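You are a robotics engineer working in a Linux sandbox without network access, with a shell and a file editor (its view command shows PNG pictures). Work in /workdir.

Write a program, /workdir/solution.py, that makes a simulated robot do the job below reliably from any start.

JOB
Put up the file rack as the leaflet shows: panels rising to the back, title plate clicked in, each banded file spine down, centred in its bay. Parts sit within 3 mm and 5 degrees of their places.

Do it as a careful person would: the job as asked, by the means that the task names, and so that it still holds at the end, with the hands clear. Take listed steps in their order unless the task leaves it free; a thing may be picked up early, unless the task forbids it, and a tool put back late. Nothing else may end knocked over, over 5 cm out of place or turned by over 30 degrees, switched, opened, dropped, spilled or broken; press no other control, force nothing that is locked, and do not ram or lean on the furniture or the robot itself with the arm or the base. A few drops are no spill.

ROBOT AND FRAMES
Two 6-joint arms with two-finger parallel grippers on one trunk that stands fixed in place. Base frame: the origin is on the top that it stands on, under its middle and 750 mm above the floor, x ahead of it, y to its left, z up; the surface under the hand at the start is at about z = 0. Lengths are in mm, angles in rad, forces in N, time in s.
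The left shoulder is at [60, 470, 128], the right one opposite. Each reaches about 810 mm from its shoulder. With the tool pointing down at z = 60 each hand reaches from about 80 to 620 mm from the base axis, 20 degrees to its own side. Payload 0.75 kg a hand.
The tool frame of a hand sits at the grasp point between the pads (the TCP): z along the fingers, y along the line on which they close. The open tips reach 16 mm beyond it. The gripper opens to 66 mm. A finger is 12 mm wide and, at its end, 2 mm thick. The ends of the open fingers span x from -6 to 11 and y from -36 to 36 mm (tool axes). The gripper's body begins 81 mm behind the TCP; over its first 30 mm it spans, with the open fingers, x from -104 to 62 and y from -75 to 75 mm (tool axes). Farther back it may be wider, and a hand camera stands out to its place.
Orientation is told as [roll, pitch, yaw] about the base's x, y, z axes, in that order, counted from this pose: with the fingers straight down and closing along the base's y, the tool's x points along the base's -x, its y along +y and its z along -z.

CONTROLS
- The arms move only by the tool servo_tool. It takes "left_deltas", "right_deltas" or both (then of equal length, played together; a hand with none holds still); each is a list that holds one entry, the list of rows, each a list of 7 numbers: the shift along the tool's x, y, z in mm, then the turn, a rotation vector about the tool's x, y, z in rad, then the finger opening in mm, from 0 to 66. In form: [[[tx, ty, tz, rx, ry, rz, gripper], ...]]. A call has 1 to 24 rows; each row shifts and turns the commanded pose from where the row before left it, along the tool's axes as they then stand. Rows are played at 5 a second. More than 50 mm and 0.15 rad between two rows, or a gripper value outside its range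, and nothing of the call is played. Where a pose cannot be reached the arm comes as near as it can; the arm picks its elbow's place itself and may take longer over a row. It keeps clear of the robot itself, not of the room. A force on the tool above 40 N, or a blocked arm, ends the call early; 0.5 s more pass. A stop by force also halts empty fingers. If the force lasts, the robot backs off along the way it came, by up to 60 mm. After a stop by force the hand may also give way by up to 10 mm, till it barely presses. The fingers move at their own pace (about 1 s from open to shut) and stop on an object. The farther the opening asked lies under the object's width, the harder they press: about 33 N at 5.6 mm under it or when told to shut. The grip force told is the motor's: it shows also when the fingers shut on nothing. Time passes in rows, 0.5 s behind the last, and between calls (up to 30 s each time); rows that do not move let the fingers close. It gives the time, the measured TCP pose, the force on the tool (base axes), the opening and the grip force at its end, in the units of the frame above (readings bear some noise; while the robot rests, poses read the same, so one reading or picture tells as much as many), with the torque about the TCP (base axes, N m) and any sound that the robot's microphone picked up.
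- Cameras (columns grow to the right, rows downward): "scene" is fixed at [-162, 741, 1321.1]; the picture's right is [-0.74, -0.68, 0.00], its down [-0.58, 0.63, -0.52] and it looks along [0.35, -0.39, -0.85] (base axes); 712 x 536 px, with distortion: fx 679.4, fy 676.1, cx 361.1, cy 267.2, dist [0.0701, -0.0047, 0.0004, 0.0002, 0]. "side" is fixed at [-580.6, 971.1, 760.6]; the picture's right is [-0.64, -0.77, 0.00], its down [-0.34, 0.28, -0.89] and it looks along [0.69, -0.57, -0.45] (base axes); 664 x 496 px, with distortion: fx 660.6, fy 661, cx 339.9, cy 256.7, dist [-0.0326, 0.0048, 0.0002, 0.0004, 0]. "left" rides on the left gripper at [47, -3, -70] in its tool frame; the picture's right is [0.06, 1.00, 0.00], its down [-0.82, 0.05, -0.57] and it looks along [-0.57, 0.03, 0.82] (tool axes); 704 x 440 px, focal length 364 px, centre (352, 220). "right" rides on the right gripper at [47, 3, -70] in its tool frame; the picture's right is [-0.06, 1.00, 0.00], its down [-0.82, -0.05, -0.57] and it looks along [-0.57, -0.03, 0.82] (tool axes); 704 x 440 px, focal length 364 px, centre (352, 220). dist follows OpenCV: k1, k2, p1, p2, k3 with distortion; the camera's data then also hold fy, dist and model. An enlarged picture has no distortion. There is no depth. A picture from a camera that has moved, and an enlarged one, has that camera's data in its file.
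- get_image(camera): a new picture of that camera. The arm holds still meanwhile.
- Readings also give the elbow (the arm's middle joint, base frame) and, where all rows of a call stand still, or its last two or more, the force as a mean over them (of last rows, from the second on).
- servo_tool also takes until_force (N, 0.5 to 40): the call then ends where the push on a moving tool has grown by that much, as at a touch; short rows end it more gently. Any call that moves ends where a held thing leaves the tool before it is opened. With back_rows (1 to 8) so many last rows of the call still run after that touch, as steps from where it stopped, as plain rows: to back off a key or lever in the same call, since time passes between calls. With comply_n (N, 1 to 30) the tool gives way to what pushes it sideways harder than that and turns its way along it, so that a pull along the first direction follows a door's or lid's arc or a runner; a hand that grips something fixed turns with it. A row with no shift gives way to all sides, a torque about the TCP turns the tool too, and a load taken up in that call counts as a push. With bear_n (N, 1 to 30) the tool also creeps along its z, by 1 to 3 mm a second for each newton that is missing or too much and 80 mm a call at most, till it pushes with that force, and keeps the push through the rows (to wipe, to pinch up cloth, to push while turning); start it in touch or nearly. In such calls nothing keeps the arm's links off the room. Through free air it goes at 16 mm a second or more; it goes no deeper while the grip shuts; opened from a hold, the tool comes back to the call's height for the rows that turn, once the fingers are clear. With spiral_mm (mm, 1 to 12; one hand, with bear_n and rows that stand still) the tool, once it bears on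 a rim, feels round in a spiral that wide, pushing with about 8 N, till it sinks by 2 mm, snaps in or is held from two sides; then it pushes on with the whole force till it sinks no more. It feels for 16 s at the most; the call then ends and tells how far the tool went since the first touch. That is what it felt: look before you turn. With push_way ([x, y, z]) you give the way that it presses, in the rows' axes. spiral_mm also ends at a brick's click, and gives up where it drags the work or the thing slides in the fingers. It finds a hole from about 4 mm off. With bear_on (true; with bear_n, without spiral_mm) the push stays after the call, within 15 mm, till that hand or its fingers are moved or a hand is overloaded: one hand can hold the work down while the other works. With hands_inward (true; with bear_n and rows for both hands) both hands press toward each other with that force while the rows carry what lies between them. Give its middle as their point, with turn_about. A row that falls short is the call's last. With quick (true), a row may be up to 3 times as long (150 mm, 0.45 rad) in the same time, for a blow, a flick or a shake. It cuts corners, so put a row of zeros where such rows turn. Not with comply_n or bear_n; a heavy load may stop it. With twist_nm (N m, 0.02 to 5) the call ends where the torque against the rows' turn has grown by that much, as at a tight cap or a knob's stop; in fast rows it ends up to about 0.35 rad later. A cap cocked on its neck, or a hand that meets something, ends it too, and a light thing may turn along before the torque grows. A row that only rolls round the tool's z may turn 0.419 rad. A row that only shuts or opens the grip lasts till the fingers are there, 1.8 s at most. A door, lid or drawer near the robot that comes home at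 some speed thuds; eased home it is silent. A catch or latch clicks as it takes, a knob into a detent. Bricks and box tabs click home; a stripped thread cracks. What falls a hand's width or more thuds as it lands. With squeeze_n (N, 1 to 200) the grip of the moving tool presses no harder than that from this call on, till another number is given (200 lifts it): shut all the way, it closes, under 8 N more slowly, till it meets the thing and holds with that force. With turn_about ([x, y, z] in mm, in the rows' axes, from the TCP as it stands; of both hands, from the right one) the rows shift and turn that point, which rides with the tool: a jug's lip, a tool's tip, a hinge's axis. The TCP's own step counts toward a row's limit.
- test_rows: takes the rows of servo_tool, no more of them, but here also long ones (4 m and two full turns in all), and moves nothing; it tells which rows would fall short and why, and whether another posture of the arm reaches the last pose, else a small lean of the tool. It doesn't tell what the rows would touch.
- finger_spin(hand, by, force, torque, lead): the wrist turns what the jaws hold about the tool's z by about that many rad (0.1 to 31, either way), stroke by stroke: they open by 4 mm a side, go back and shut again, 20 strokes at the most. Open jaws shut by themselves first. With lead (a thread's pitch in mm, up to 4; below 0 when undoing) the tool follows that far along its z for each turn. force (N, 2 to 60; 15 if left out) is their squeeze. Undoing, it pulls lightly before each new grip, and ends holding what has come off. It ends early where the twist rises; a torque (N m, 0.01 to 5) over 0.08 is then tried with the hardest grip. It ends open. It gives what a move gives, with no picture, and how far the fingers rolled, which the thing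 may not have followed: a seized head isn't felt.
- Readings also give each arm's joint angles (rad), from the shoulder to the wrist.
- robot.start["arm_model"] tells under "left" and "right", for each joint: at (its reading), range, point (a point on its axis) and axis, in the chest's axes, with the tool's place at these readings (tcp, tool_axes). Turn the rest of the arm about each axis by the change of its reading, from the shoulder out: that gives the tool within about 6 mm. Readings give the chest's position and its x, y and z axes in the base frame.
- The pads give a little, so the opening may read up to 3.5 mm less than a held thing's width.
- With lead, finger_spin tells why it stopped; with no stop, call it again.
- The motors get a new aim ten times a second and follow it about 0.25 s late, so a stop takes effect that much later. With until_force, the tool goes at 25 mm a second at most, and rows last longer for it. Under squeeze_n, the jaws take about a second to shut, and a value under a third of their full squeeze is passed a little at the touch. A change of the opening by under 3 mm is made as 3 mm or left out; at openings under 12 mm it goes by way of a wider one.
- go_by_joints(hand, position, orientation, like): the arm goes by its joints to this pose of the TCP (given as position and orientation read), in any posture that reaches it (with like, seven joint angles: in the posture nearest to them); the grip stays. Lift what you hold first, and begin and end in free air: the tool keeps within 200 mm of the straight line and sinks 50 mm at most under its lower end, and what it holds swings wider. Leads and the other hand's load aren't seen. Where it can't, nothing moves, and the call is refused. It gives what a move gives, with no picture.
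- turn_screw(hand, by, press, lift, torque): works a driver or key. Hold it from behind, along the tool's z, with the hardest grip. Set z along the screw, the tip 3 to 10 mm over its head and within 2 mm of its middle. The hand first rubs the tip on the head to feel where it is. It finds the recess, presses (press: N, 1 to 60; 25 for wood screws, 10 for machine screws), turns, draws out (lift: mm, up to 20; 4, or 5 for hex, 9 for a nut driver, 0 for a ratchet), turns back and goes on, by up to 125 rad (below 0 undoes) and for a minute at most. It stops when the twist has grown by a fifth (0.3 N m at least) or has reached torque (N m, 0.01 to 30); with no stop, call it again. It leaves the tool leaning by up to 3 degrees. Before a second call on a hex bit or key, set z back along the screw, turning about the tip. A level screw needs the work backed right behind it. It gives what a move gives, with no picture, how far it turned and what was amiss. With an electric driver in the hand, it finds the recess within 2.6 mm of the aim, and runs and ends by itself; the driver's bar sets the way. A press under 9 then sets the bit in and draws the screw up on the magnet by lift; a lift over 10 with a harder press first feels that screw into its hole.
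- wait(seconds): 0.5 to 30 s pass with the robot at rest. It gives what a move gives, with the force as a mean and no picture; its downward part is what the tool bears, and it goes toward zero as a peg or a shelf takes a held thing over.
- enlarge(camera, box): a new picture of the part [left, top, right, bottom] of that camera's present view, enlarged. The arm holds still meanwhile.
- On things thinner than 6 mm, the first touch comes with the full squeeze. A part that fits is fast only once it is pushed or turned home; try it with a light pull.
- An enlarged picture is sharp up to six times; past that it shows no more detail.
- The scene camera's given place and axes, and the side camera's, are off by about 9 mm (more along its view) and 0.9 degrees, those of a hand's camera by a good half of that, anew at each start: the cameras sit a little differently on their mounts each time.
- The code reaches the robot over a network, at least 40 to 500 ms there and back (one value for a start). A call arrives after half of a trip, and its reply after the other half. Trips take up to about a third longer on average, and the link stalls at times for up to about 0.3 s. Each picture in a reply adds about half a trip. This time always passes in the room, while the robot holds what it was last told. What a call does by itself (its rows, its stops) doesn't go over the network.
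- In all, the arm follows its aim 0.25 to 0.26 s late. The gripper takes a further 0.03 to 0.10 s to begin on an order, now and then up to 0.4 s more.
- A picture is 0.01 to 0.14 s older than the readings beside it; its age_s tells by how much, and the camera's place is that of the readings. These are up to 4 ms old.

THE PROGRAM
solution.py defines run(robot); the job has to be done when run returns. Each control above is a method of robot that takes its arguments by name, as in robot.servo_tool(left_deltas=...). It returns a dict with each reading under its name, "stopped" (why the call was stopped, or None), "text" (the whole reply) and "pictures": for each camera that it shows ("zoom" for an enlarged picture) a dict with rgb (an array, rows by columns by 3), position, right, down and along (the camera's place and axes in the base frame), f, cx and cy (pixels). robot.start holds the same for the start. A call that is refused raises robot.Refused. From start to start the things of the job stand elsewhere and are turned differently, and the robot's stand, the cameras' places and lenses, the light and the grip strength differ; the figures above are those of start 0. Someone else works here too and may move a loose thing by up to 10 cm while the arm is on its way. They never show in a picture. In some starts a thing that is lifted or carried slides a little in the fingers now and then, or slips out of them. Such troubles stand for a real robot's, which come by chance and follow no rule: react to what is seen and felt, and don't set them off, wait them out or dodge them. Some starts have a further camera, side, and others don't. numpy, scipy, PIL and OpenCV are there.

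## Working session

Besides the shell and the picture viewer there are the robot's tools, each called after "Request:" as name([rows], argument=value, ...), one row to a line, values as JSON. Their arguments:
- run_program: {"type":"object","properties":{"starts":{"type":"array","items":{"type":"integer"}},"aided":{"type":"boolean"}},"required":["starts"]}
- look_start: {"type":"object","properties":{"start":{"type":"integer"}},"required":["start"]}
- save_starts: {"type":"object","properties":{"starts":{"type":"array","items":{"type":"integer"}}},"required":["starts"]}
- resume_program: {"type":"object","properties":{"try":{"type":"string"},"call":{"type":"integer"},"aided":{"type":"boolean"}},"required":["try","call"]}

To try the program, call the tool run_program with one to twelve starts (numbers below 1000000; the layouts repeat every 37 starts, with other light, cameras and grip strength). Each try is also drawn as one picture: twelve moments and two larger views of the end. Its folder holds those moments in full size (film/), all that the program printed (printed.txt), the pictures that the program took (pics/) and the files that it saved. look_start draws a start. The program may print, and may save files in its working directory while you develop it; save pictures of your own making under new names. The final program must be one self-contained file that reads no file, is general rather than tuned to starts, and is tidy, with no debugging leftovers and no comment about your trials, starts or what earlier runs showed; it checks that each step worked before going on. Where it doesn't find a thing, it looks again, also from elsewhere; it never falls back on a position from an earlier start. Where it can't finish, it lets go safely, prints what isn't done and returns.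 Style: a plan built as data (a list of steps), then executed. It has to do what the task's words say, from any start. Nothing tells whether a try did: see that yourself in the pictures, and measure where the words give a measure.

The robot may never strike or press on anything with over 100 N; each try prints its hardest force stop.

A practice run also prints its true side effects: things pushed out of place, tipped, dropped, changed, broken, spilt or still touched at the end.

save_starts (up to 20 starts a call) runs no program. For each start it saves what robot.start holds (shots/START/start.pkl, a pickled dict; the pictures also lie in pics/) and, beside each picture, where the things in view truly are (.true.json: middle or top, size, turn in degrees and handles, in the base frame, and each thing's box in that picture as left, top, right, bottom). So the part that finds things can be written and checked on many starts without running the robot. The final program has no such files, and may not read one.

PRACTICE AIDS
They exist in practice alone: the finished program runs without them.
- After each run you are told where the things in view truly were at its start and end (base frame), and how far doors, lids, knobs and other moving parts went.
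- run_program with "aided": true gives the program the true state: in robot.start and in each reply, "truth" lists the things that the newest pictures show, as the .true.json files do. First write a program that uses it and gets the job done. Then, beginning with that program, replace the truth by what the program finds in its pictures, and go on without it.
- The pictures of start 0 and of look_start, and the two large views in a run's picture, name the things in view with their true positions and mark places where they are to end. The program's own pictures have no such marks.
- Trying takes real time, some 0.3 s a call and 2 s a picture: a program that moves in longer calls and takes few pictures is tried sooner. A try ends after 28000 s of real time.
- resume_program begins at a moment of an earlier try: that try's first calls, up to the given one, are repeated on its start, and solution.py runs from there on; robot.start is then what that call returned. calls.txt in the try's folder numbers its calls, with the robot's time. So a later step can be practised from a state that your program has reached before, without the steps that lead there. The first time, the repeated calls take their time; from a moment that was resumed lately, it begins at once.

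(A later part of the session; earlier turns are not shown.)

```bash
cd /workdir && cat src/c_view.py src/d_things.py
```

```text
# ---------------------------------------------------------------- pictures

def camera_pose(picture):
    U, _, V = np.linalg.svd(np.c_[picture["right"], picture["down"], picture["along"]])
    T = shift(*picture["position"])
    T[:3, :3] = U @ V
    return T


def sample(image, uv):
    """Image values at a two-dimensional array of pixels."""
    uv = np.clip(uv, -1e4, 1e4).astype(np.float32)
    return cv2.remap(image, uv[..., 0], uv[..., 1], cv2.INTER_LINEAR, borderMode=cv2.BORDER_REPLICATE)


class View:
    """A picture from a hand's camera, with the joint angles at which it was taken."""

    def __init__(self, picture, arm, others=()):
        self.rgb = np.asarray(picture["rgb"], np.uint8)
        self.f, self.centre = picture["f"], np.array([picture["cx"], picture["cy"]]) - 0.5
        self.size = np.array(self.rgb.shape[1::-1])
        self.arm, self.gap, self.others = arm, round(arm.gap), list(others)
        self.angles = arm.ik(camera_pose(picture) @ inv(arm.told_mount))
        self.free = self.beside_fingers()

    @property
    def pose(self):
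        return self.arm.fk(self.angles + self.arm.offset) @ self.arm.mount

    def project(self, points):
        """Pixels of points that are given in the camera's frame."""
        return self.f * points[..., :2] / np.maximum(points[..., 2:], 1.0) + self.centre

    def beside_fingers(self):
        """The pixels that the hand's own fingers leave free."""
        mask = np.zeros(self.size[::-1], np.uint8)
        mask[3:-3, 3:-3] = 1
        for finger in fingers(self.gap):
            points = apply(inv(self.arm.mount), finger.points)
            hull = cv2.convexHull(self.project(points[points[:, 2] > 15]).astype(np.int32))
            cv2.fillConvexPoly(mask, hull, 0)
            cv2.polylines(mask, [hull], True, 0, int(0.09 * self.f))
        if self.gap < 10:
            mask[max(0, int(self.centre[1] + 0.24 * self.f)):] = 0
        return mask

    def index(self, uv):
        u, v = (np.clip(uv[..., k] + 0.5, 0, self.size[k] - 1).astype(np.int32) for k in (0, 1))
        return v, u

    def sees(self, points, solids):
        """Which points of the room are in the picture and not behind one of the (pose, solid) pairs."""
        camera = self.pose
        seen = self.free[self.index(self.project(apply(inv(camera), points)))] > 0
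        for pose, solid in [*solids, *self.others]:
            seen &= ~solid.hides(apply(inv(pose), points), apply(inv(pose), camera[:3, 3]))
        return seen

    @lru_cache(maxsize=5)
    def crests(self):
        """How clearly each pixel lies on an edge: 16 ways of growing brighter, then 8 of any change."""
        gy, gx = np.gradient(cv2.GaussianBlur(np.log(self.rgb + np.float32(18)), (0, 0), 1.1), axis=(0, 1))
        mx, my, xx, xy, yy = (g.mean(2) for g in (gx, gy, gx * gx, gx * gy, gy * gy))
        maps = []
        for k in range(24):
            c, s = np.float32([np.cos(k * np.pi / 8), np.sin(k * np.pi / 8)])
            across = np.sqrt(abs(c * c * xx + 2 * c * s * xy + s * s * yy)) if k > 15 else c * mx + s * my
            r = np.maximum(across - 2 * np.sqrt(abs(s * s * xx - 2 * c * s * xy + c * c * yy)) - 0.003, 0)
            step = np.array([round(1.3 * float(s)), round(1.3 * float(c))])
            crest = (across >= np.roll(across, step, (0, 1))) & (across >= np.roll(across, -step, (0, 1)))
            maps.append((255 * crest * r / (r + 0.008)).astype(np.uint8))
        return maps

    @lru_cache(maxsize=8)
    def edge_maps(self, spread):
        """The same for an edge within `spread` pixels."""
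        disc = cv2.getStructuringElement(cv2.MORPH_ELLIPSE, (2 * spread + 1,) * 2)
        maps = np.array([cv2.GaussianBlur(cv2.dilate(m, disc), (0, 0), 0.3 + 0.4 * spread) for m in self.crests()])
        maps[:, self.free == 0] = 40 + 12 * min(spread, 5)
        return maps

    def scores(self, edges, poses, tolerance):
        """How well the edge samples match the picture at each of many poses, from 0 to 1."""
        poses = (inv(self.pose) @ poses).astype(np.float32)
        points, along, outward = (np.einsum("nij,mj->nmi", poses[:, :3, :3], edges[:, k:k + 3].astype(np.float32),
                                            optimize=True) for k in (0, 3, 6))
        points += poses[:, None, :3, 3]
        normal = np.cross(points, along)
        normal *= np.sign((normal * outward).sum(-1, keepdims=True))
        way = np.round(np.arctan2(normal[..., 1], normal[..., 0]) * 8 / np.pi).astype(int)
        way = np.where(edges[:, 9] != 0, (way + 8 * (edges[:, 9] < 0)) % 16, 16 + way % 8)
        spread = int(np.clip(round(tolerance * self.f / max(np.median(points[..., 2]), 150)), 1, 14))
        return self.edge_maps(spread)[(way, *self.index(self.project(points)))].mean(1) / 255

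    def find_edges(self, edges, reach):
        """Search across each edge sample (camera frame): the pixels found, the normals, which count."""
        uv = self.project(edges[:, :3])
        normal = np.cross(edges[:, :3], edges[:, 3:6])
        normal = normal[:, :2] * np.sign((normal * edges[:, 6:9]).sum(1, keepdims=True) + 1e-9)
        normal /= norm(normal, axis=1, keepdims=True) + 1e-9
        s = np.arange(-np.ceil(reach) - 3, np.ceil(reach) + 3.01, 0.5)
        line, along = uv[:, None] + normal[:, None] * s[:, None], normal[:, None, ::-1] * [-1, 1]
        shades = self.rgb + np.float32(18)
        profile = np.mean([sample(shades, line + k * along) for k in (-2, -1, 0, 1, 2)], axis=0)
        slope = 2 * gaussian_filter1d(profile / profile.mean(1, keepdims=True), 1.6, axis=1, order=1)
        strength = np.where(edges[:, 9:] != 0, edges[:, 9:] * slope.mean(2), np.sqrt((slope ** 2).mean(2)))
        crest = (strength >= np.roll(strength, 1, 1)) & (strength >= np.roll(strength, -1, 1)) & (strength > 0.008)
        worth = (crest * np.sqrt(abs(strength)) * np.exp(-(s / reach) ** 2))[:, 6:-6]
        i, best = np.arange(len(uv)), 6 + worth.argmax(1)
        before, peak, after = strength[i, best - 1], strength[i, best], strength[i, best + 1]
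        found = s[best] + 0.25 * np.clip((before - after) / np.minimum(before - 2 * peak + after, -1e-9), -1, 1)
        return uv + normal * found[:, None], normal, worth.max(1) > 0


def distinct(found, score, apart, count):
    """The best few rows of a search that differ from each other by more than `apart` somewhere."""
    kept = []
    for k in range(len(found)):
        if len(kept) < count and all((abs(found[k] - found[j]) > apart).any() for j in kept):
            kept.append(k)
    return found[kept], score[kept]


def search(sights, place, spans, steps, keep=60):
    """Scan a grid of parameters, narrowing in on those whose pose `place(x)` matches best.

    A sight is a view with the edge samples to look for. Gives parameters and scores, best first.
    """
    steps = np.array(steps, float)
    found = np.array(list(product(*(np.arange(-round(span / step), round(span / step) + 1) * step
                                    for span, step in zip(spans, steps)))))
    around = np.array(list(product(*((-1, 0, 1) if span else (0,) for span in spans))))
    while True:
        samples = max(len(edges) for _, edges in sights) * len(found)
        thin = max(1, int(samples / 2e6))
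        score = np.concatenate([np.mean([view.scores(edges[::thin], place(part), 0.6 * steps[0])
                                         for view, edges in sights], axis=0)
                                for part in np.array_split(found, samples // thin // 250000 + 1)])
        order = np.argsort(-score)
        if steps[0] <= 1:
            return found[order], score[order]
        steps /= 2
        best = found[order[:keep * (4 if steps[0] > 2 else 1)]]
        found = np.unique((best[:, None] + around * steps).reshape(-1, len(steps)).round(6), axis=0)


def fit(sights, poses, spreads, reaches=(4, 3, 2, 1.5), start=0.0):
    """Adjust parameters until the edge samples lie on the pictures' edges.

    `poses(x)` gives, for each sight, the samples' frame as seen from the camera; `spreads` tells
    how far each parameter may be from zero. Gives them, and for each sight the share that fits.
    """
    x, spreads = np.zeros(len(spreads)) + start, np.array(spreads, float)
    for reach in reaches:
        now, nudged = poses(x), [poses(x + d) for d in np.diag(1e-4 * spreads)]
        rows, shares = [], []
        for k, (view, edges) in enumerate(sights):
            here = moved(now[k], edges)
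            scale = max(1.0, 0.6 * view.f / np.median(here[:, 2]))
            found, normal, good = view.find_edges(here, reach * scale)
            errors = np.array([((view.project(apply(P[k], edges[:, :3])) - found) * normal).sum(1) / scale
                               for P in [now, *nudged]])
            rows.append(np.c_[errors[0], 1e4 * (errors[1:] - errors[0]).T,
                              np.full(len(edges), min(1.0, 60 / len(edges)))][good])
            shares.append(np.mean(good & (abs(errors[0]) < 1.0)))
        rows = np.vstack(rows)
        error, J, step = rows[:, 0], rows[:, 1:-1], np.zeros(len(x))
        for _ in range(5):
            weight = rows[:, -1] / (1 + ((error + J @ step) / (0.3 * reach)) ** 2) ** 2 / 0.6 ** 2
            step = -np.linalg.solve((J.T * weight) @ J + np.eye(len(x)), (J.T * weight) @ error + x / spreads)
        x += step * spreads
    return x, np.array(shares)


# ---------------------------------------------------------------- the things of the job

BASE_TOP, TENON = 28.0, 22.3
SLOTS = (100.0, 60.0, 20.0, -20.0, -60.0)
TITLE_SLOT = -104.3
NO_EDGES = np.zeros((0, 10))


class Thing:
    """A rigid thing. Upright parts have x along their length and the origin under their middle."""

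    def __init__(self, kind, solids, edges, length=0.0, height=0.0, thickness=0.0, weight=0.0,
                 name=None, colour=None):
        self.kind, self.name, self.colour, self.solids, self.edges = kind, name or kind, colour, solids, edges
        self.length, self.height, self.thickness, self.weight = length, height, thickness, weight
        self.across = np.eye(3)[1 if height else 2]
        self.support = self.local = self.home = self.source = self.stored = None

    @property
    def pose(self):
        if self.support is None or self.local is None:
            return self.local
        return None if self.support.pose is None else self.support.pose @ self.local

    @pose.setter
    def pose(self, T):
        self.local = inv(self.support.pose) @ T if self.support else T

    def rest_on(self, support):
        """From now on the thing moves with this support."""
        pose = self.pose
        self.support = support
        self.pose = pose

    def clear_edges(self, eye):
        """The edge samples that stand apart as seen from a point: of a narrow rim, only the outer ones."""
        way = eye - self.edges[:, :3]
        way /= norm(way, axis=1, keepdims=True)
        outward = self.edges[:, 6:9]
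        face, rim = outward * self.across, outward * (1 - self.across)
        face, rim = ((way * v).sum(1) / (norm(v, axis=1) + 1e-9) for v in (face, rim))
        return self.edges[(rim * face <= 0) | ((face > 0) & (rim * self.thickness > 3.5))]

    @property
    def corners(self):
        return apply(self.pose, corners(*np.c_[self.edges[:, :3].min(0), self.edges[:, :3].max(0)]))


def make_base():
    edges = [rectangle(x, BASE_TOP, 3.8, 60.8, 1) for x in SLOTS] + [rectangle(TITLE_SLOT, BASE_TOP, 3.9, 35.9, 1)]
    rim = plate_edges([(120, -120), (120, 120), (-120, 120), (-120, -120)], BASE_TOP, 8)
    edges.append(moved(shift(z=BASE_TOP / 2) @ turn("x", 90 * DEG), rim))
    return Thing("base", [box((-120, 120), (-120, 120), (0, BASE_TOP))], np.vstack(edges), thickness=BASE_TOP)


def plate_edges(outline, thickness, step):
    """The edges of both faces of a plate whose outline (x, z) runs anticlockwise."""
    edges = []
    for (x0, z0), (x1, z1) in zip(outline, outline[1:] + outline[:1]):
        for y in (-thickness / 2, thickness / 2):
            edges.append(edge((x0, y, z0), (x1, y, z1), (z1 - z0, np.sign(y), x0 - x1), 0, step))
    return np.vstack(edges)


def make_panel(height, radius=25.0):
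    arc = [(75 - radius + radius * np.cos(a), height - radius + radius * np.sin(a))
           for a in np.linspace(0, np.pi / 2, 7)]
    half = [(60, 0), (60, TENON), (75, TENON), *arc]
    outline = half + [(-x, z) for x, z in half[::-1]]
    solids = [Solid([(x, y, z) for x, z in outline[2:-2] for y in (-3, 3)]), box((-60, 60), (-3, 3), (0, TENON + 1))]
    return Thing("panel", solids, plate_edges(outline, 6, 6), 150, height, 6, height / 180, f"{height} mm panel")


def make_title():
    outline = [(35, 0), (35, 34), (-35, 34), (-35, 0)]
    ends = [edge((x, -3, 34), (x, 3, 34), (x, 0, 0), 0, 2) for x in (-35, 35)]
    return Thing("title", [box((-35, 35), (-3, 3), (0, 34))], np.vstack([plate_edges(outline, 6, 4), *ends]),
                 70, 34, 6, 0.5, "title plate")


def make_file(name, colour):
    edges = [plate_edges([(180, 0), (180, 235), (-180, 235), (-180, 0)], 18, 9)]
    for y in (-9, 9):
        label = moved(shift(0, y, 194.7) @ turn("x", 90 * DEG), rectangle(0, 0, 50, 15, 0, 6))
        edges += [label + [0, 0, 0, 0, 0, 0, 0, np.sign(y), 0, 0]]
    return Thing("file", [box((-180, 180), (-9, 9), (0, 235))], np.vstack(edges), 360, 235, 18, 4.5,
                 f"{name} file", colour)


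def make_stand():
    walls = [box((-130, 130), (y - 13, y + 13), (0, 50)) for y in (-54, 0, 54)]
    walls += [box((-130, 130), (s * 93, s * 105), (0, 50)) for s in (-1, 1)]
    return Thing("stand", walls, NO_EDGES)


def make_holder():
    return Thing("holder", [box((-120, 120), (-105, 105), (0, 20))], rectangle(0, 20, 120, 105, 0, 9))


def on_desk(centre):
    """Poses for rows of (dy, dx, yaw): `centre` shifted along its own level axes and turned about the upright."""
    def place(rows):
        poses = np.tile(np.eye(4), (len(rows), 1, 1))
        poses[:, :3, :3] = Rotation.from_rotvec(rows[:, 2:3] * [0, 0, 1]).as_matrix() @ centre[:3, :3]
        poses[:, :3, 3] = centre[:3, 3] + rows[:, 1::-1] @ turn("z", yaw_of(centre))[:3, :2].T
        return poses
    return place


def astray(pose, height):
    """Poses for rows of (along, up, top, foot, tilt): an upright part that has shifted in its plane,
    has its top and its foot so far to the side, and is tilted in its plane about its top."""
    def place(rows):
        along, up, top, foot, tilt = rows.T
        poses = np.tile(np.eye(4), (len(rows), 1, 1))
        poses[:, :3, :3] = Rotation.from_rotvec(np.c_[(foot - top) / height, tilt, 0 * tilt]).as_matrix()
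        poses[:, :3, 3] = np.c_[along, top, up + height] - height * poses[:, :3, 2]
        return pose @ poses
    return place


def centred(in_hand):
    """A flat thing's pose in the hand, put square and midway between the pads."""
    y, z = [0, np.sign(in_hand[1, 1]), 0], in_hand[:3, 2] * [1, 0, 1] / norm(in_hand[::2, 2])
    T = shift(in_hand[0, 3], 0, in_hand[2, 3])
    T[:3, :3] = np.c_[np.cross(y, z), y, z]
    return T
```

```bash
cd /workdir && cat src/e_calib.py src/f_desk.py
```

```text
# ---------------------------------------------------------------- calibration

FINGER_LINES = [((8, 33, 16), (-0.3, 33, 16)), ((-2.5, 33.2, 13.2), (-20, 37.7, -40)),
                ((3, 35.4, -6.6), (8.8, 38.1, -35)), ((0.1, 35.4, -7.3), (-10.7, 38.05, -40)),
                ((8.6, 36.3, 14), (16.7, 52.5, -25))]
FINGER_EDGES = np.vstack([edge(np.multiply(a, (1, s, 1)), np.multiply(b, (1, s, 1)), (1, s, 0), 0, dist(a, b) / 14)
                          for s in (-1, 1) for a, b in FINGER_LINES])
OFFSET_SPREADS = np.array([1.5, 0.7, 0.7, 3, 2, 3]) * DEG


def fit_mount(view):
    """How the camera sits on its hand, from the edges of the open fingers: the share that fits, the pose."""
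    view = copy(view)
    view.free = np.ones_like(view.free)
    told, sights, results = view.arm.told_mount, [(view, FINGER_EDGES)], []
    tool = view.pose @ inv(told)
    found = search(sights, lambda rows: tool @ np.array([shift(*-row) for row in rows]),
                   (14, 12, 18), (2, 2, 2), 20)
    for row in distinct(*found, 1.5, 4)[0]:
        rough = shift(*row) @ told
        x, shares = fit(sights, lambda x: [inv(rough @ to_pose(x))], spreads(3, 0.4), (4, 3, 2, 1.5, 1))
        results.append((shares[0], to_vector(inv(told) @ rough @ to_pose(x))))
    return max(results, key=lambda result: result[0])


def calibrate_mount(arm, views):
    good = list(islice((x for share, x in map(fit_mount, views) if share > 0.92), 3))
    if not good:
        raise Trouble(f"the {arm.side} camera does not make out its fingers")
    arm.mount = arm.told_mount @ to_pose(np.median(good, axis=0))


def sight_base(view, base, near, span):
    """The base in one picture, whatever the camera's errors: the share that fits, its pose there, its edges."""
    place, results = on_desk(near), []
    clear = base.clear_edges(apply(inv(near), view.pose[:3, 3]))
    found, _ = search([(view, clear)], place, (span, span, 12 * DEG), (8, 8, 4 * DEG))
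    for pitch in (0, -40, 40, -80, 80):
        rough = place(found[:1])[0] @ shift(pitch, 0, BASE_TOP)
        edges = clear[view.sees(apply(rough @ shift(z=-BASE_TOP), clear[:, :3]), [])]
        if len(edges) > 0.45 * len(clear):
            def seen(x):
                return [inv(view.pose) @ rough @ to_pose(x) @ shift(z=-BASE_TOP)]
            x, shares = fit([(view, edges)], seen, spreads(15, 4), (8, 6, 4, 3, 2, 1.5))
            results.append((shares[0], seen(x)[0], edges))
    return max(results, key=lambda result: result[0], default=(0, None, None))


def calibrate_joints(sightings):
    """Find the joints' reading errors from sightings (view, base in the view, edges). Gives the base's pose."""
    mounts = {view.arm: view.arm.mount for view, _, _ in sightings}
    rough = sightings[0][0].pose @ sightings[0][1]
    scale = np.r_[100, 100, 1, np.tile(np.r_[OFFSET_SPREADS, spreads(0.6, 0.15)], len(mounts))]

    def base_pose(x):
        return flat_pose(*(x[:3] + [rough[0, 3], rough[1, 3], yaw_of(rough)]))

    def poses(x):
        for (arm, mount), part in zip(mounts.items(), x[3:].reshape(-1, 12)):
            arm.offset, arm.mount = part[:6], mount @ to_pose(part[6:])
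        return [inv(view.pose) @ base_pose(x) for view, _, _ in sightings]

    def errors(x):
        return np.concatenate([x] + [(view.project(apply(a, edges[::15, :3])) - view.project(apply(b, edges[::15, :3]))).ravel()
                                     for a, (view, b, edges) in zip(poses(x * scale), sightings)])

    x = least_squares(errors, np.zeros(len(scale)), loss="soft_l1").x * scale
    x, shares = fit([(view, edges) for view, _, edges in sightings], poses, scale, (4, 3, 2, 1.5, 1.5), x)
    poses(x)
    return base_pose(x), shares


# ---------------------------------------------------------------- looking and travelling

EYE_OFFSETS = np.array(sorted(product(range(-120, 121, 30), range(-240, 241, 30), range(-60, 151, 30)), key=norm))


class Desk:
    """What is known of the desk, and the ways in which the arms look at it and travel over it."""

    def __init__(self, robot):
        self.robot = robot
        self.left, self.right = Arm(robot, "left"), Arm(robot, "right")
        self.base = make_base()
        self.things = [self.base]
        self.fixed = [(np.eye(4), solid) for solid in MAST + [box((-200, 900), (-900, 900), (-50, 0))]]
        self.fixed += [(shift(*arm.shoulder), PEDESTAL) for arm in (self.left, self.right)]
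        self.unknown = [(np.eye(4), box((140, 900), (-900, 900), (0, 245)))]

    def other(self, arm):
        return self.right if arm is self.left else self.left

    def solids(self, *but):
        return [(thing.pose, solid) for thing in self.things if thing.pose is not None and thing not in but
                for solid in thing.solids]

    def room(self, arm, path, enough=30.0, but=()):
        """The free space round an arm and its load, at each step of a path."""
        upper, fore, *hand = arm.solids(path)
        load = [(hand[0][0] @ arm.in_hand, solid) for solid in arm.load.solids] if arm.load else []
        others = self.solids(arm.load, *but) + self.unknown + self.fixed + self.other(arm).solids()
        least = clearances([fore, *hand, *load], others, enough)
        return np.minimum(least, clearances(load, [upper, fore], enough)) if load else least

    def plan(self, arm, poses, freedom, seed):
        """Bend a way through the poses until it is within reach and has room; its ends stay. None if it fails."""
        about = arm.in_hand @ shift(z=arm.load.height / 2) if arm.load else np.eye(4)
        counts, back = step_counts(poses, 30), inv(about)
        ends = self.room(arm, [arm.ik(poses[0]), arm.ik(poses[-1])])
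        steps = np.arange(sum(counts) + 1)
        wanted = np.minimum(np.minimum(ends[0] + 5 * steps, ends[1] + 5 * steps[::-1]), 30)

        def bent(x):
            return [poses[0], *(T @ about @ to_pose(v * freedom) @ back for T, v in zip(poses[1:], x.reshape(-1, 6))),
                    poses[-1]]

        def faults(x):
            path = arm.route(bent(x), counts, about)
            return np.r_[x, np.maximum(wanted - self.room(arm, path), 0) / 4,
                         np.maximum([0.2, 0.1, 0.25, 0.2, 0.1, 0.2] - arm.slack(path), 0).ravel() * 25,
                         np.maximum(abs(np.diff(path, axis=0)) - 0.25, 0).ravel() * 10]

        x = np.random.default_rng(seed).normal(0, min(seed, 0.8), 6 * (len(poses) - 2))
        if faults(x).max() > 0.5:
            x = least_squares(faults, x, ftol=0.02, max_nfev=25).x
        path = arm.route(bent(x), [3 * count for count in counts], about)
        roomy = (self.room(arm, path) > np.minimum(np.repeat(wanted, 3)[1:-1] - 6, 14)).all()
        return path if roomy and arm.slack(path[3:]).min() > 0 and abs(np.diff(path, axis=0)).max() < 0.4 else None

    def travel(self, arm, goal, ways=(), pace=40.0):
        """Take the hand to a pose by the first way that works: given ones, direct ones, or by its rest pose."""
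        start, rest = arm.pose, self.rest_pose(arm)
        freedom = np.array([50, 50, 50, 10 * DEG, 2 * DEG, 15 * DEG]) if arm.load else spreads(50, 15)
        thirds = [blend(start, goal, s) for s in (1 / 3, 2 / 3)]
        ways = [*ways, thirds, [shift(z=80) @ blend(start, goal, s) for s in (0, 0.5, 1)],
                [shift(z=50) @ blend(start, rest, 0.3), rest, shift(z=50) @ blend(goal, rest, 0.3)]]
        for seed, vias in product(range(4), ways):
            path = self.plan(arm, [start, *vias, goal], freedom, seed)
            if path is not None:
                return arm.follow(path, pace)
        raise Trouble(f"the {arm.side} arm finds no free way to {np.round(goal[:3, 3])}")

    def rest_pose(self, arm):
        return tool_pose((260, 0.9 * arm.shoulder[1], 340), 0, -10 * DEG)

    def rest(self, arm):
        self.travel(arm, self.rest_pose(arm))

    def vantage(self, arm, eye, target, yaw):
        """A pose with room and within reach that looks at the target from as near to `eye` as may be."""
        target, solids = np.array(target, float), self.fixed + self.other(arm).solids()
        for offset, more in product(EYE_OFFSETS, (0, 20, -20)):
            T = arm.gaze(eye + offset, target, yaw + more * DEG)
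            if (arm.reaches(T, 0.12) and self.room(arm, [arm.ik(T)])[0] >= 25 and not any(
                    solid.hides(apply(inv(pose), [target]), apply(inv(pose), eye + offset)) for pose, solid in solids)):
                return T
        raise Trouble(f"the {arm.side} camera has no view of {np.round(target)}")

    def turn_to(self, arm, eye, target, yaw=0.0):
        goal = self.vantage(arm, eye, target, yaw)
        if arm.miss(goal) > 15:
            self.travel(arm, goal)

    def look(self, arm, eye, target, yaw=0.0):
        self.turn_to(arm, eye, target, yaw)
        return self.shoot(arm)

    def shoot(self, arm, points=None):
        """A picture from a hand's camera; with points, an enlarged one that takes them in."""
        others = self.other(arm).solids()
        if points is None:
            return View(self.robot.get_image(camera=arm.side)["pictures"][arm.side], arm, others)
        whole = self.robot.start["pictures"][arm.side]
        size = np.array(whole["rgb"].shape[1::-1])
        seen = apply(inv(arm.pose @ arm.mount), points)
        uv = np.clip(whole["f"] * seen[:, :2] / np.maximum(seen[:, 2:], 1) + size / 2, 0, size)
        half = size / 2 * np.clip(((np.ptp(uv, axis=0) + 24) / size).max(), 1 / 5, 1)
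        middle = np.clip((uv.min(0) + uv.max(0)) / 2, half, size - half)
        frame = [int(round(v)) for v in (*(middle - half), *(middle + half))]
        return View(self.robot.enlarge(camera=arm.side, box=frame)["pictures"]["zoom"], arm, others)

    def visible(self, view, thing):
        """The thing's edge samples that the view should show, but for those that touch another thing."""
        edges = thing.clear_edges(apply(inv(thing.pose), view.pose[:3, 3]))
        points = apply(thing.pose, edges[:, :3])
        apart = [solid.distance(apply(inv(pose), points)) > 2.5 for pose, solid in self.solids(thing)]
        return edges[np.all([view.sees(points, self.solids()), *apart], axis=0)]

    def riders(self, support):
        return [thing for thing in self.things if thing.support is support]

    def locate(self, views, thing, place, spans, steps):
        """Move a thing, with all that rests on it, to the best of the poses `place(rows)`. Gives the score."""
        sights = [(view, np.vstack([self.visible(view, thing)] + [moved(rider.local, self.visible(view, rider))
                                                                  for rider in self.riders(thing)])) for view in views]
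        sights = [sight for sight in sights if len(sight[1]) >= 8]
        if not sights:
            return 0.0
        found, score = search(sights, place, spans, steps)
        thing.pose = place(found[:1])[0]
        return score[0]

    def follow_up(self, views, part, spans):
        """Move an upright part to the best of the poses into which it may have strayed."""
        self.locate(views, part, astray(part.pose, part.height), spans, (4, 4, 4, 4, 2 * DEG))

    def measure(self, views, freedoms, reaches=(6, 4, 3, 2, 1.5)):
        """Refine the poses of things, each as far as its freedom allows. Gives the share that fits for each."""
        things, stands = list(freedoms), sorted({tuple(view.angles.round(3)) for view in views})
        pairs = [(view, thing, edges) for view in views for thing in things
                 if len(edges := self.visible(view, thing)) >= 8]
        if not pairs:
            return dict.fromkeys(things, 0.0)
        cameras = {view: (view.pose, len(things) + stands.index(tuple(view.angles.round(3)))) for view in views}

        def placed(thing, x):
            pivot = shift(z=0 if thing.support is self.base else thing.height)
            pose = placed(thing.support, x) @ thing.local if thing.support in things else thing.pose
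            return pose @ pivot @ to_pose(x.reshape(-1, 6)[things.index(thing)]) @ inv(pivot)

        def poses(x):
            return [inv(cameras[view][0] @ to_pose(x.reshape(-1, 6)[cameras[view][1]])) @ placed(thing, x)
                    for view, thing, _ in pairs]

        scale = np.concatenate([*freedoms.values(), *[spreads(1.2, 0.3)] * len(stands)]) + 1e-6
        x, shares = fit([(view, edges) for view, _, edges in pairs], poses, scale, reaches)
        result = {}
        for thing, pose in [(thing, placed(thing, x)) for thing in things]:
            counts = np.array([len(edges) * (one is thing) for _, one, edges in pairs])
            result[thing] = shares @ counts / max(counts.sum(), 30)
            thing.pose = pose
        for arm in (self.left, self.right):
            if arm.load in things:
                arm.in_hand = inv(arm.pose) @ arm.load.pose
        for view in views:  # DEV
            view.shifted = cameras[view][0] @ to_pose(x.reshape(-1, 6)[cameras[view][1]])  # DEV
        return result
```

```bash
cd /workdir && cat src/g_survey.py src/x_dev.py
```

```text
# ---------------------------------------------------------------- finding the things

# From the back of the rack to its front, as the leaflet shows.
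HEIGHTS = (170, 150, 130, 110, 90)
COLOURS = {"yellow": (0.53, 0.44, 0.03), "purple": (0.29, 0.2, 0.51), "orange": (0.67, 0.31, 0.02),
           "blue": (0.06, 0.32, 0.62)}

# Places of the camera, counted from the base, and its yaw in degrees, for calibrating each arm.
STANDS = {"left": [((-110, 60, 390), 0), ((-130, -30, 380), 35), ((-60, 90, 390), 70), ((-190, 60, 380), -50),
                   ((-10, 170, 380), -90), ((-160, 130, 440), -20), ((-40, 30, 430), 20), ((-220, 0, 350), 0)],
          "right": [((-190, -120, 380), -10), ((-130, -150, 390), 40), ((-20, -170, 390), 100), ((-220, -60, 380), 60),
                    ((-60, -130, 390), 20), ((-240, -90, 350), 15), ((-170, -60, 440), 35), ((-110, -90, 370), 70)]}

# For a part in the holder or the stand: the camera's place (on either side) and aim, counted from
# the middle of the part's top, and how far the part may have strayed (see `astray`).
GLANCES = {"panel": ((-155, 80, 230), (-20, 0, -40), (40, 12, 16, 0, 16 * DEG)),
           "title": ((-75, 65, 230), (0, 0, 0), (20, 8, 12, 12, 8 * DEG)),
           "file": ((-330, 110, 150), (-130, 0, -70), (64, 0, 12, 8, 0))}

# How far a thing may be from where it is thought to be, along and about its own axes.
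ON_DESK = np.array([5, 5, 0, 0, 0, 1.5 * DEG])
IN_SLOT = np.array([3, 5, 1, 1.5 * DEG, 0.3 * DEG, 1 * DEG])
IN_HAND = np.array([3, 2, 3, 0.6 * DEG, 1.5 * DEG, 0.8 * DEG])
SETTLED = np.array([0.5, 0.4, 0.2, 0.6 * DEG, 0.1 * DEG, 0.2 * DEG])


class Survey(Desk):
    """The parts of the rack, their places on the base, and the search for them."""

    def __init__(self, robot):
        super().__init__(robot)
        self.panels, self.title = [make_panel(height) for height in HEIGHTS], make_title()
        self.files = [make_file(*colour) for colour in COLOURS.items()]
        self.stand, self.holder, self.first_place = make_stand(), make_holder(), None
        self.things += [*self.panels, self.title, *self.files, self.stand, self.holder]
        for part in [*self.panels, self.title, *self.files]:
            part.support = part.source = self.stand if part.kind == "file" else self.holder
        for panel, x in zip(self.panels, SLOTS):
            panel.home = flat_pose(x, 0, -90 * DEG) @ shift(z=BASE_TOP - 20)
        self.title.home = flat_pose(TITLE_SLOT, 0, -90 * DEG) @ shift(z=BASE_TOP - 12)
        self.title.local = self.title.stored = flat_pose(-95, 0, -90 * DEG) @ shift(z=8)
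        for file, x in zip(self.files, SLOTS):
            file.home = flat_pose(x - 20, 0, 90 * DEG) @ shift(z=BASE_TOP)

    def spot_base(self, attempt):
        """Roughly where the base stands, from a sweep of the left camera."""
        for y in (200, 80, -40, 320):
            near = flat_pose(320, y + 40 * attempt, 0)
            view = self.look(self.left, apply(near, (-110 - 30 * attempt, 40, 390)), near[:3, 3])
            share, seen, _ = sight_base(view, self.base, near, 88)
            if share > 0.82:
                return flat_pose(*(view.pose @ seen)[:2, 3], 0)
        raise Trouble("the base is not to be seen")

    def get_bearings(self, attempt):
        """Find the base, and from pictures of it the errors of both arms and their cameras."""
        self.rest(self.right)
        near, sightings = self.spot_base(attempt), []
        for arm in (self.left, self.right):
            views, good = [], []
            for eye, yaw in STANDS[arm.side]:
                views.append(self.look(arm, apply(near, eye), apply(near, (0, 0, BASE_TOP)), yaw * DEG))
                share, seen, edges = sight_base(views[-1], self.base, near, 72)
                if share > 0.87 - 0.03 * attempt:
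                    good.append((views[-1], seen, edges))
                if len(good) == 5:
                    break
            if len(good) < 3:
                raise Trouble(f"the {arm.side} camera does not make out the base")
            calibrate_mount(arm, views)
            sightings += good
            self.rest(arm)
        self.base.pose, shares = calibrate_joints(sightings)
        self.first_place = self.base.pose
        print('  cal', shares, self.left.offset / DEG, self.right.offset / DEG)  # DEV
        NOTE('cal', self, self.base, {}, [])  # DEV
        if np.sort(shares)[1] < 0.7:
            raise Trouble("the pictures of the base do not agree")

    def find_files(self, attempt):
        """Find the row of files to the right of the base, and tell them apart by their colours."""
        arm, stand, files, centre = self.right, self.stand, self.files, self.base.pose @ shift(60, -320)
        stand.pose, slots = None, [shift(0, y, 8) for y in (-81, -27, 27, 81)]
        views = [self.look(arm, apply(centre, (-270, y + 30 * attempt, 440)), apply(centre, (-50, y, 220)))
                 for y in (-120, 0, 120)]
        tops = [moved(slot, edge((-172, y, 235), (172, y, 235), (0, y, 0), 0, 12)) for slot in slots for y in (-9, 9)]
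        place = on_desk(centre)
        found, _ = search([(view, np.vstack(tops)) for view in views], place, (200, 90, 33 * DEG), (8, 30, 3 * DEG))
        row = place(found[:1])[0]
        views += [self.look(arm, apply(row, (-330, y, 390)), apply(row, (-130, 0, 170)), yaw_of(row))
                  for y in (110, -110)]
        stand.pose = row
        for file, slot in zip(files, slots):
            file.local = slot
        self.locate(views, stand, on_desk(row), (8, 48, 2 * DEG), (4, 8, 1 * DEG))
        shares = self.measure(views, {stand: ON_DESK, **dict.fromkeys(files, IN_SLOT / 2)})
        seen = [(file.local, self.colour(views, file)) for file in files]
        errors, seen = min((([dist(file.colour, colour) for file, (_, colour) in zip(files, order)], order)
                            for order in permutations(seen)), key=lambda choice: norm(choice[0]))
        print('  files', np.array(errors), np.array(list(shares.values())))  # DEV
        if max(errors) > 0.3 or min(shares[file] for file in files) < 0.5:
            stand.pose = None
            raise Trouble("the files in the stand are not to be made out")
        for file, (slot, _) in zip(files, seen):
            file.local = file.stored = slot
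        for file in files: NOTE('found', self, file, {}, views if file is files[0] else [])  # DEV

    def colour(self, views, file):
        """The shares of red, green and blue on the upper part of a file's covers, where they are richest."""
        points = apply(file.pose, corners(np.r_[-160:-60:10, 60:110:10], (-9.5, 9.5), (170, 190, 210, 225)))
        pixels = np.vstack([view.rgb[view.index(view.project(apply(inv(view.pose), points)))]
                            [view.sees(points, self.solids())] for view in views
                            if abs(apply(inv(file.pose), view.pose[:3, 3])[1]) > 45] + [np.ones(3)]) + 3.0
        shares = pixels / pixels.sum(1, keepdims=True)
        richness = np.ptp(shares, axis=1)
        return np.median(shares[richness >= np.median(richness)], axis=0)

    def find_panels(self, attempt):
        """Find the holder to the left of the base, and tell the panels in it apart by their heights."""
        arm, holder, panels = self.left, self.holder, self.panels
        holder.pose, centre = None, flat_pose(315, self.base.pose[1, 3] + 325, 0)
        views = [self.look(arm, apply(centre, (-125, y + 25 * attempt, 390)), apply(centre, (5, y / 2, 95)))
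                 for y in (-120, -40, 40, 120)]
        slots = [shift(30, y, 5) for y in (-88, -44, 0, 44, 88)]
        ends = [moved(slot, edge((-75, y, 25), (-75, y, 65), (0, y, 0), 0, 8)) for slot in slots for y in (-3, 3)]
        place = on_desk(centre)
        found, _ = search([(view, np.vstack([holder.edges, *ends])) for view in views], place,
                          (132, 108, 21 * DEG), (6, 12, 3 * DEG))
        holder.pose, scores, poses = place(found[:1])[0], {}, {}
        for panel, (k, slot) in product(panels, enumerate(slots)):
            top, place = panel.edges[panel.edges[:, 2] > panel.height - 40], astray(holder.pose @ slot, panel.height)
            found, score = search([(view, top) for view in views], place, (0, 0, 14, 0, 0), np.ones(5))
            scores[panel, k], poses[panel, k] = score[0], place(found[:1])[0]
        order = max(permutations(range(5)), key=lambda order: sum(map(scores.get, zip(panels, order))))
        for panel, k in zip(panels, order):
            panel.pose = poses[panel, k]
        shares = self.measure(views, {holder: ON_DESK, **dict.fromkeys(panels, IN_SLOT / 2)})
        print('  panels', order, np.array(list(shares.values())))  # DEV
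        for part in panels: NOTE('found', self, part, {}, views if part is panels[0] else [])  # DEV
        if min(shares.values()) < 0.6:
            raise Trouble("the panels in the holder are not to be made out")
        for panel in panels:
            panel.stored = panel.local

    def find_part(self, part, attempt):
        """Find one part near its place in the holder or the stand, looking from either side."""
        arm, yaw = self.right if part.kind == "file" else self.left, yaw_of(part.source.pose)
        (x, y, z), aim, spans = GLANCES[part.kind]
        part.support, part.local = part.source, part.stored
        top = shift(*apply(part.pose, (0, 0, part.height))) @ turn("z", yaw)
        views = [self.look(arm, apply(top, (x, side * (y - 10 * attempt), z + 25 * attempt)), apply(top, aim), yaw)
                 for side in (-1, 1)]
        self.follow_up(views, part, spans)
        shares = self.measure(views, {part: IN_SLOT})
        NOTE('found', self, part, shares, views)  # DEV
        if shares[part] < 0.75 - 0.03 * attempt:
            raise Trouble(f"the {part.name} is not to be seen in the {part.source.name}")

    def fence(self, _):
        """From now on, keep out of just those parts of the desk that have not been looked at."""
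        back = self.base.pose[0, 3] + 135
        self.unknown = [(self.stand.pose, box((-200, 400), (-600, -125), (0, 140))),
                        (self.holder.pose, box((-125, 400), (140, 500), (0, 90))),
                        (np.eye(4), box((back, 900), (self.stand.pose[1, 3] + 200, 900), (0, 270)))]

# ---- development helpers
import pickle,time
np.set_printoptions(precision=2,suppress=True,linewidth=200)
class Rec:
    def __init__(s,robot): s._r=robot; s.start=robot.start; s.Refused=robot.Refused; s.log=[]; s.truth={}; s._t(robot.start); s.n=0
    def _t(s,r):
        for t in r.get('truth',[]): s.truth[t['name']]=t
    def __getattr__(s,name):
        def f(**k):
            r=getattr(s._r,name)(**k); s._t(r); s.n+=1
            s.log.append(dict(n=s.n,name=name,args=k,r={a:b for a,b in r.items() if a!='pictures'}))
            ex=[l for l in r['text'].split('\n') if not l.startswith(('left_','right_','time','chest','left joints','right joints','taken','stops so far')) and 'f, cx' not in l]
            if ex and name!='test_rows': print('   #%d'%s.n,ex)
            return r
        return f
    def save(s): pickle.dump(s.log,open('log.pkl','wb'))
    def tr(s,*names):
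        for n,t in s.truth.items():
            if any(n.startswith(x) for x in names): print('   TRUE',n,t['centre'],t.get('yaw'),t.get('tilt'),t.get('foot_top_z'))
    def T(s,name):
        t=[t for n,t in s.truth.items() if n.startswith(name)][0]; return flat_pose(*t['centre'][:2],(t['yaw']+90)*DEG)
def fmt(T):
    return '%s %s'%(T[:3,3].round(1),np.degrees(Rotation.from_matrix(T[:3,:3]@DOWN[:3,:3]).as_euler('xyz')).round(1))
def fv(v): return '%s %s'%(np.round(v[:3],2),np.degrees(v[3:]).round(2))
DRIVES=[]
KEEP=[]
TN={'170':'tallest rack','150':'tall rack','130':'medium rack','110':'low rack','90 ':'lowest rack','tit':'title','bas':'slotted'}
def true_of(rb,part):
    key=TN.get(part.name[:3],part.name.split()[0]+' banded'); return [t for n,t in rb.truth.items() if n.startswith(key)][0]
def NOTE(tag,J,part,shares,views):
    rb=J.robot; s='  %s %s'%(tag,part.name[:6])
    if shares: s+=' sh %.2f/%.2f'%(shares.get(J.base,0),shares.get(part,0))
    if getattr(rb,'truth',0):
        t=true_of(rb,part); c=apply(part.pose,(0,0,part.height/2)); b=np.array(true_of(rb,J.base)['centre'])*[1,1,0]
        if part is J.base: s+=' err %s'%((c-b)[:2].round(1))
        else: s+=' err %s'%((c-J.base.pose[:3,3])-(t['centre']-b)).round(1)+' t%d'%t['tilt']
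        if part.support is J.base: s+=' lean '+''.join(str(int(true_of(rb,p)['tilt'])) for p in J.panels if p.support is J.base)
    if tag=='watch': s+=' fault '+fv(J.fault(part))
    print(s)
    KEEP.append((tag,[dict(rgb=v.rgb.astype(np.uint8),f=v.f,centre=v.centre,size=v.size,cam=v.pose,shifted=getattr(v,'shifted',v.pose),mask=np.packbits(v.free),others=v.others and [(T,S.points) for T,S in v.others]) for v in views],part.name,{**{t.name:t.pose for t in J.things},**{'on '+t.name:t.support.name for t in J.things if t.support}}))

_run=run
def run(robot):
    import sys,traceback
    out=sys.stdout; sys.stdout=open('dev.txt','w',buffering=1)
    try: _run(robot)
    except Exception: traceback.print_exc(file=sys.stdout); print('Could not: CRASH')
    finally:
        sys.stdout=out; pickle.dump(KEEP,open('keep.pkl','wb'))
        print(''.join([l[:130].rstrip()+'\n' for l in open('dev.txt') if l.startswith(('Could','The rack'))][:7]))
```

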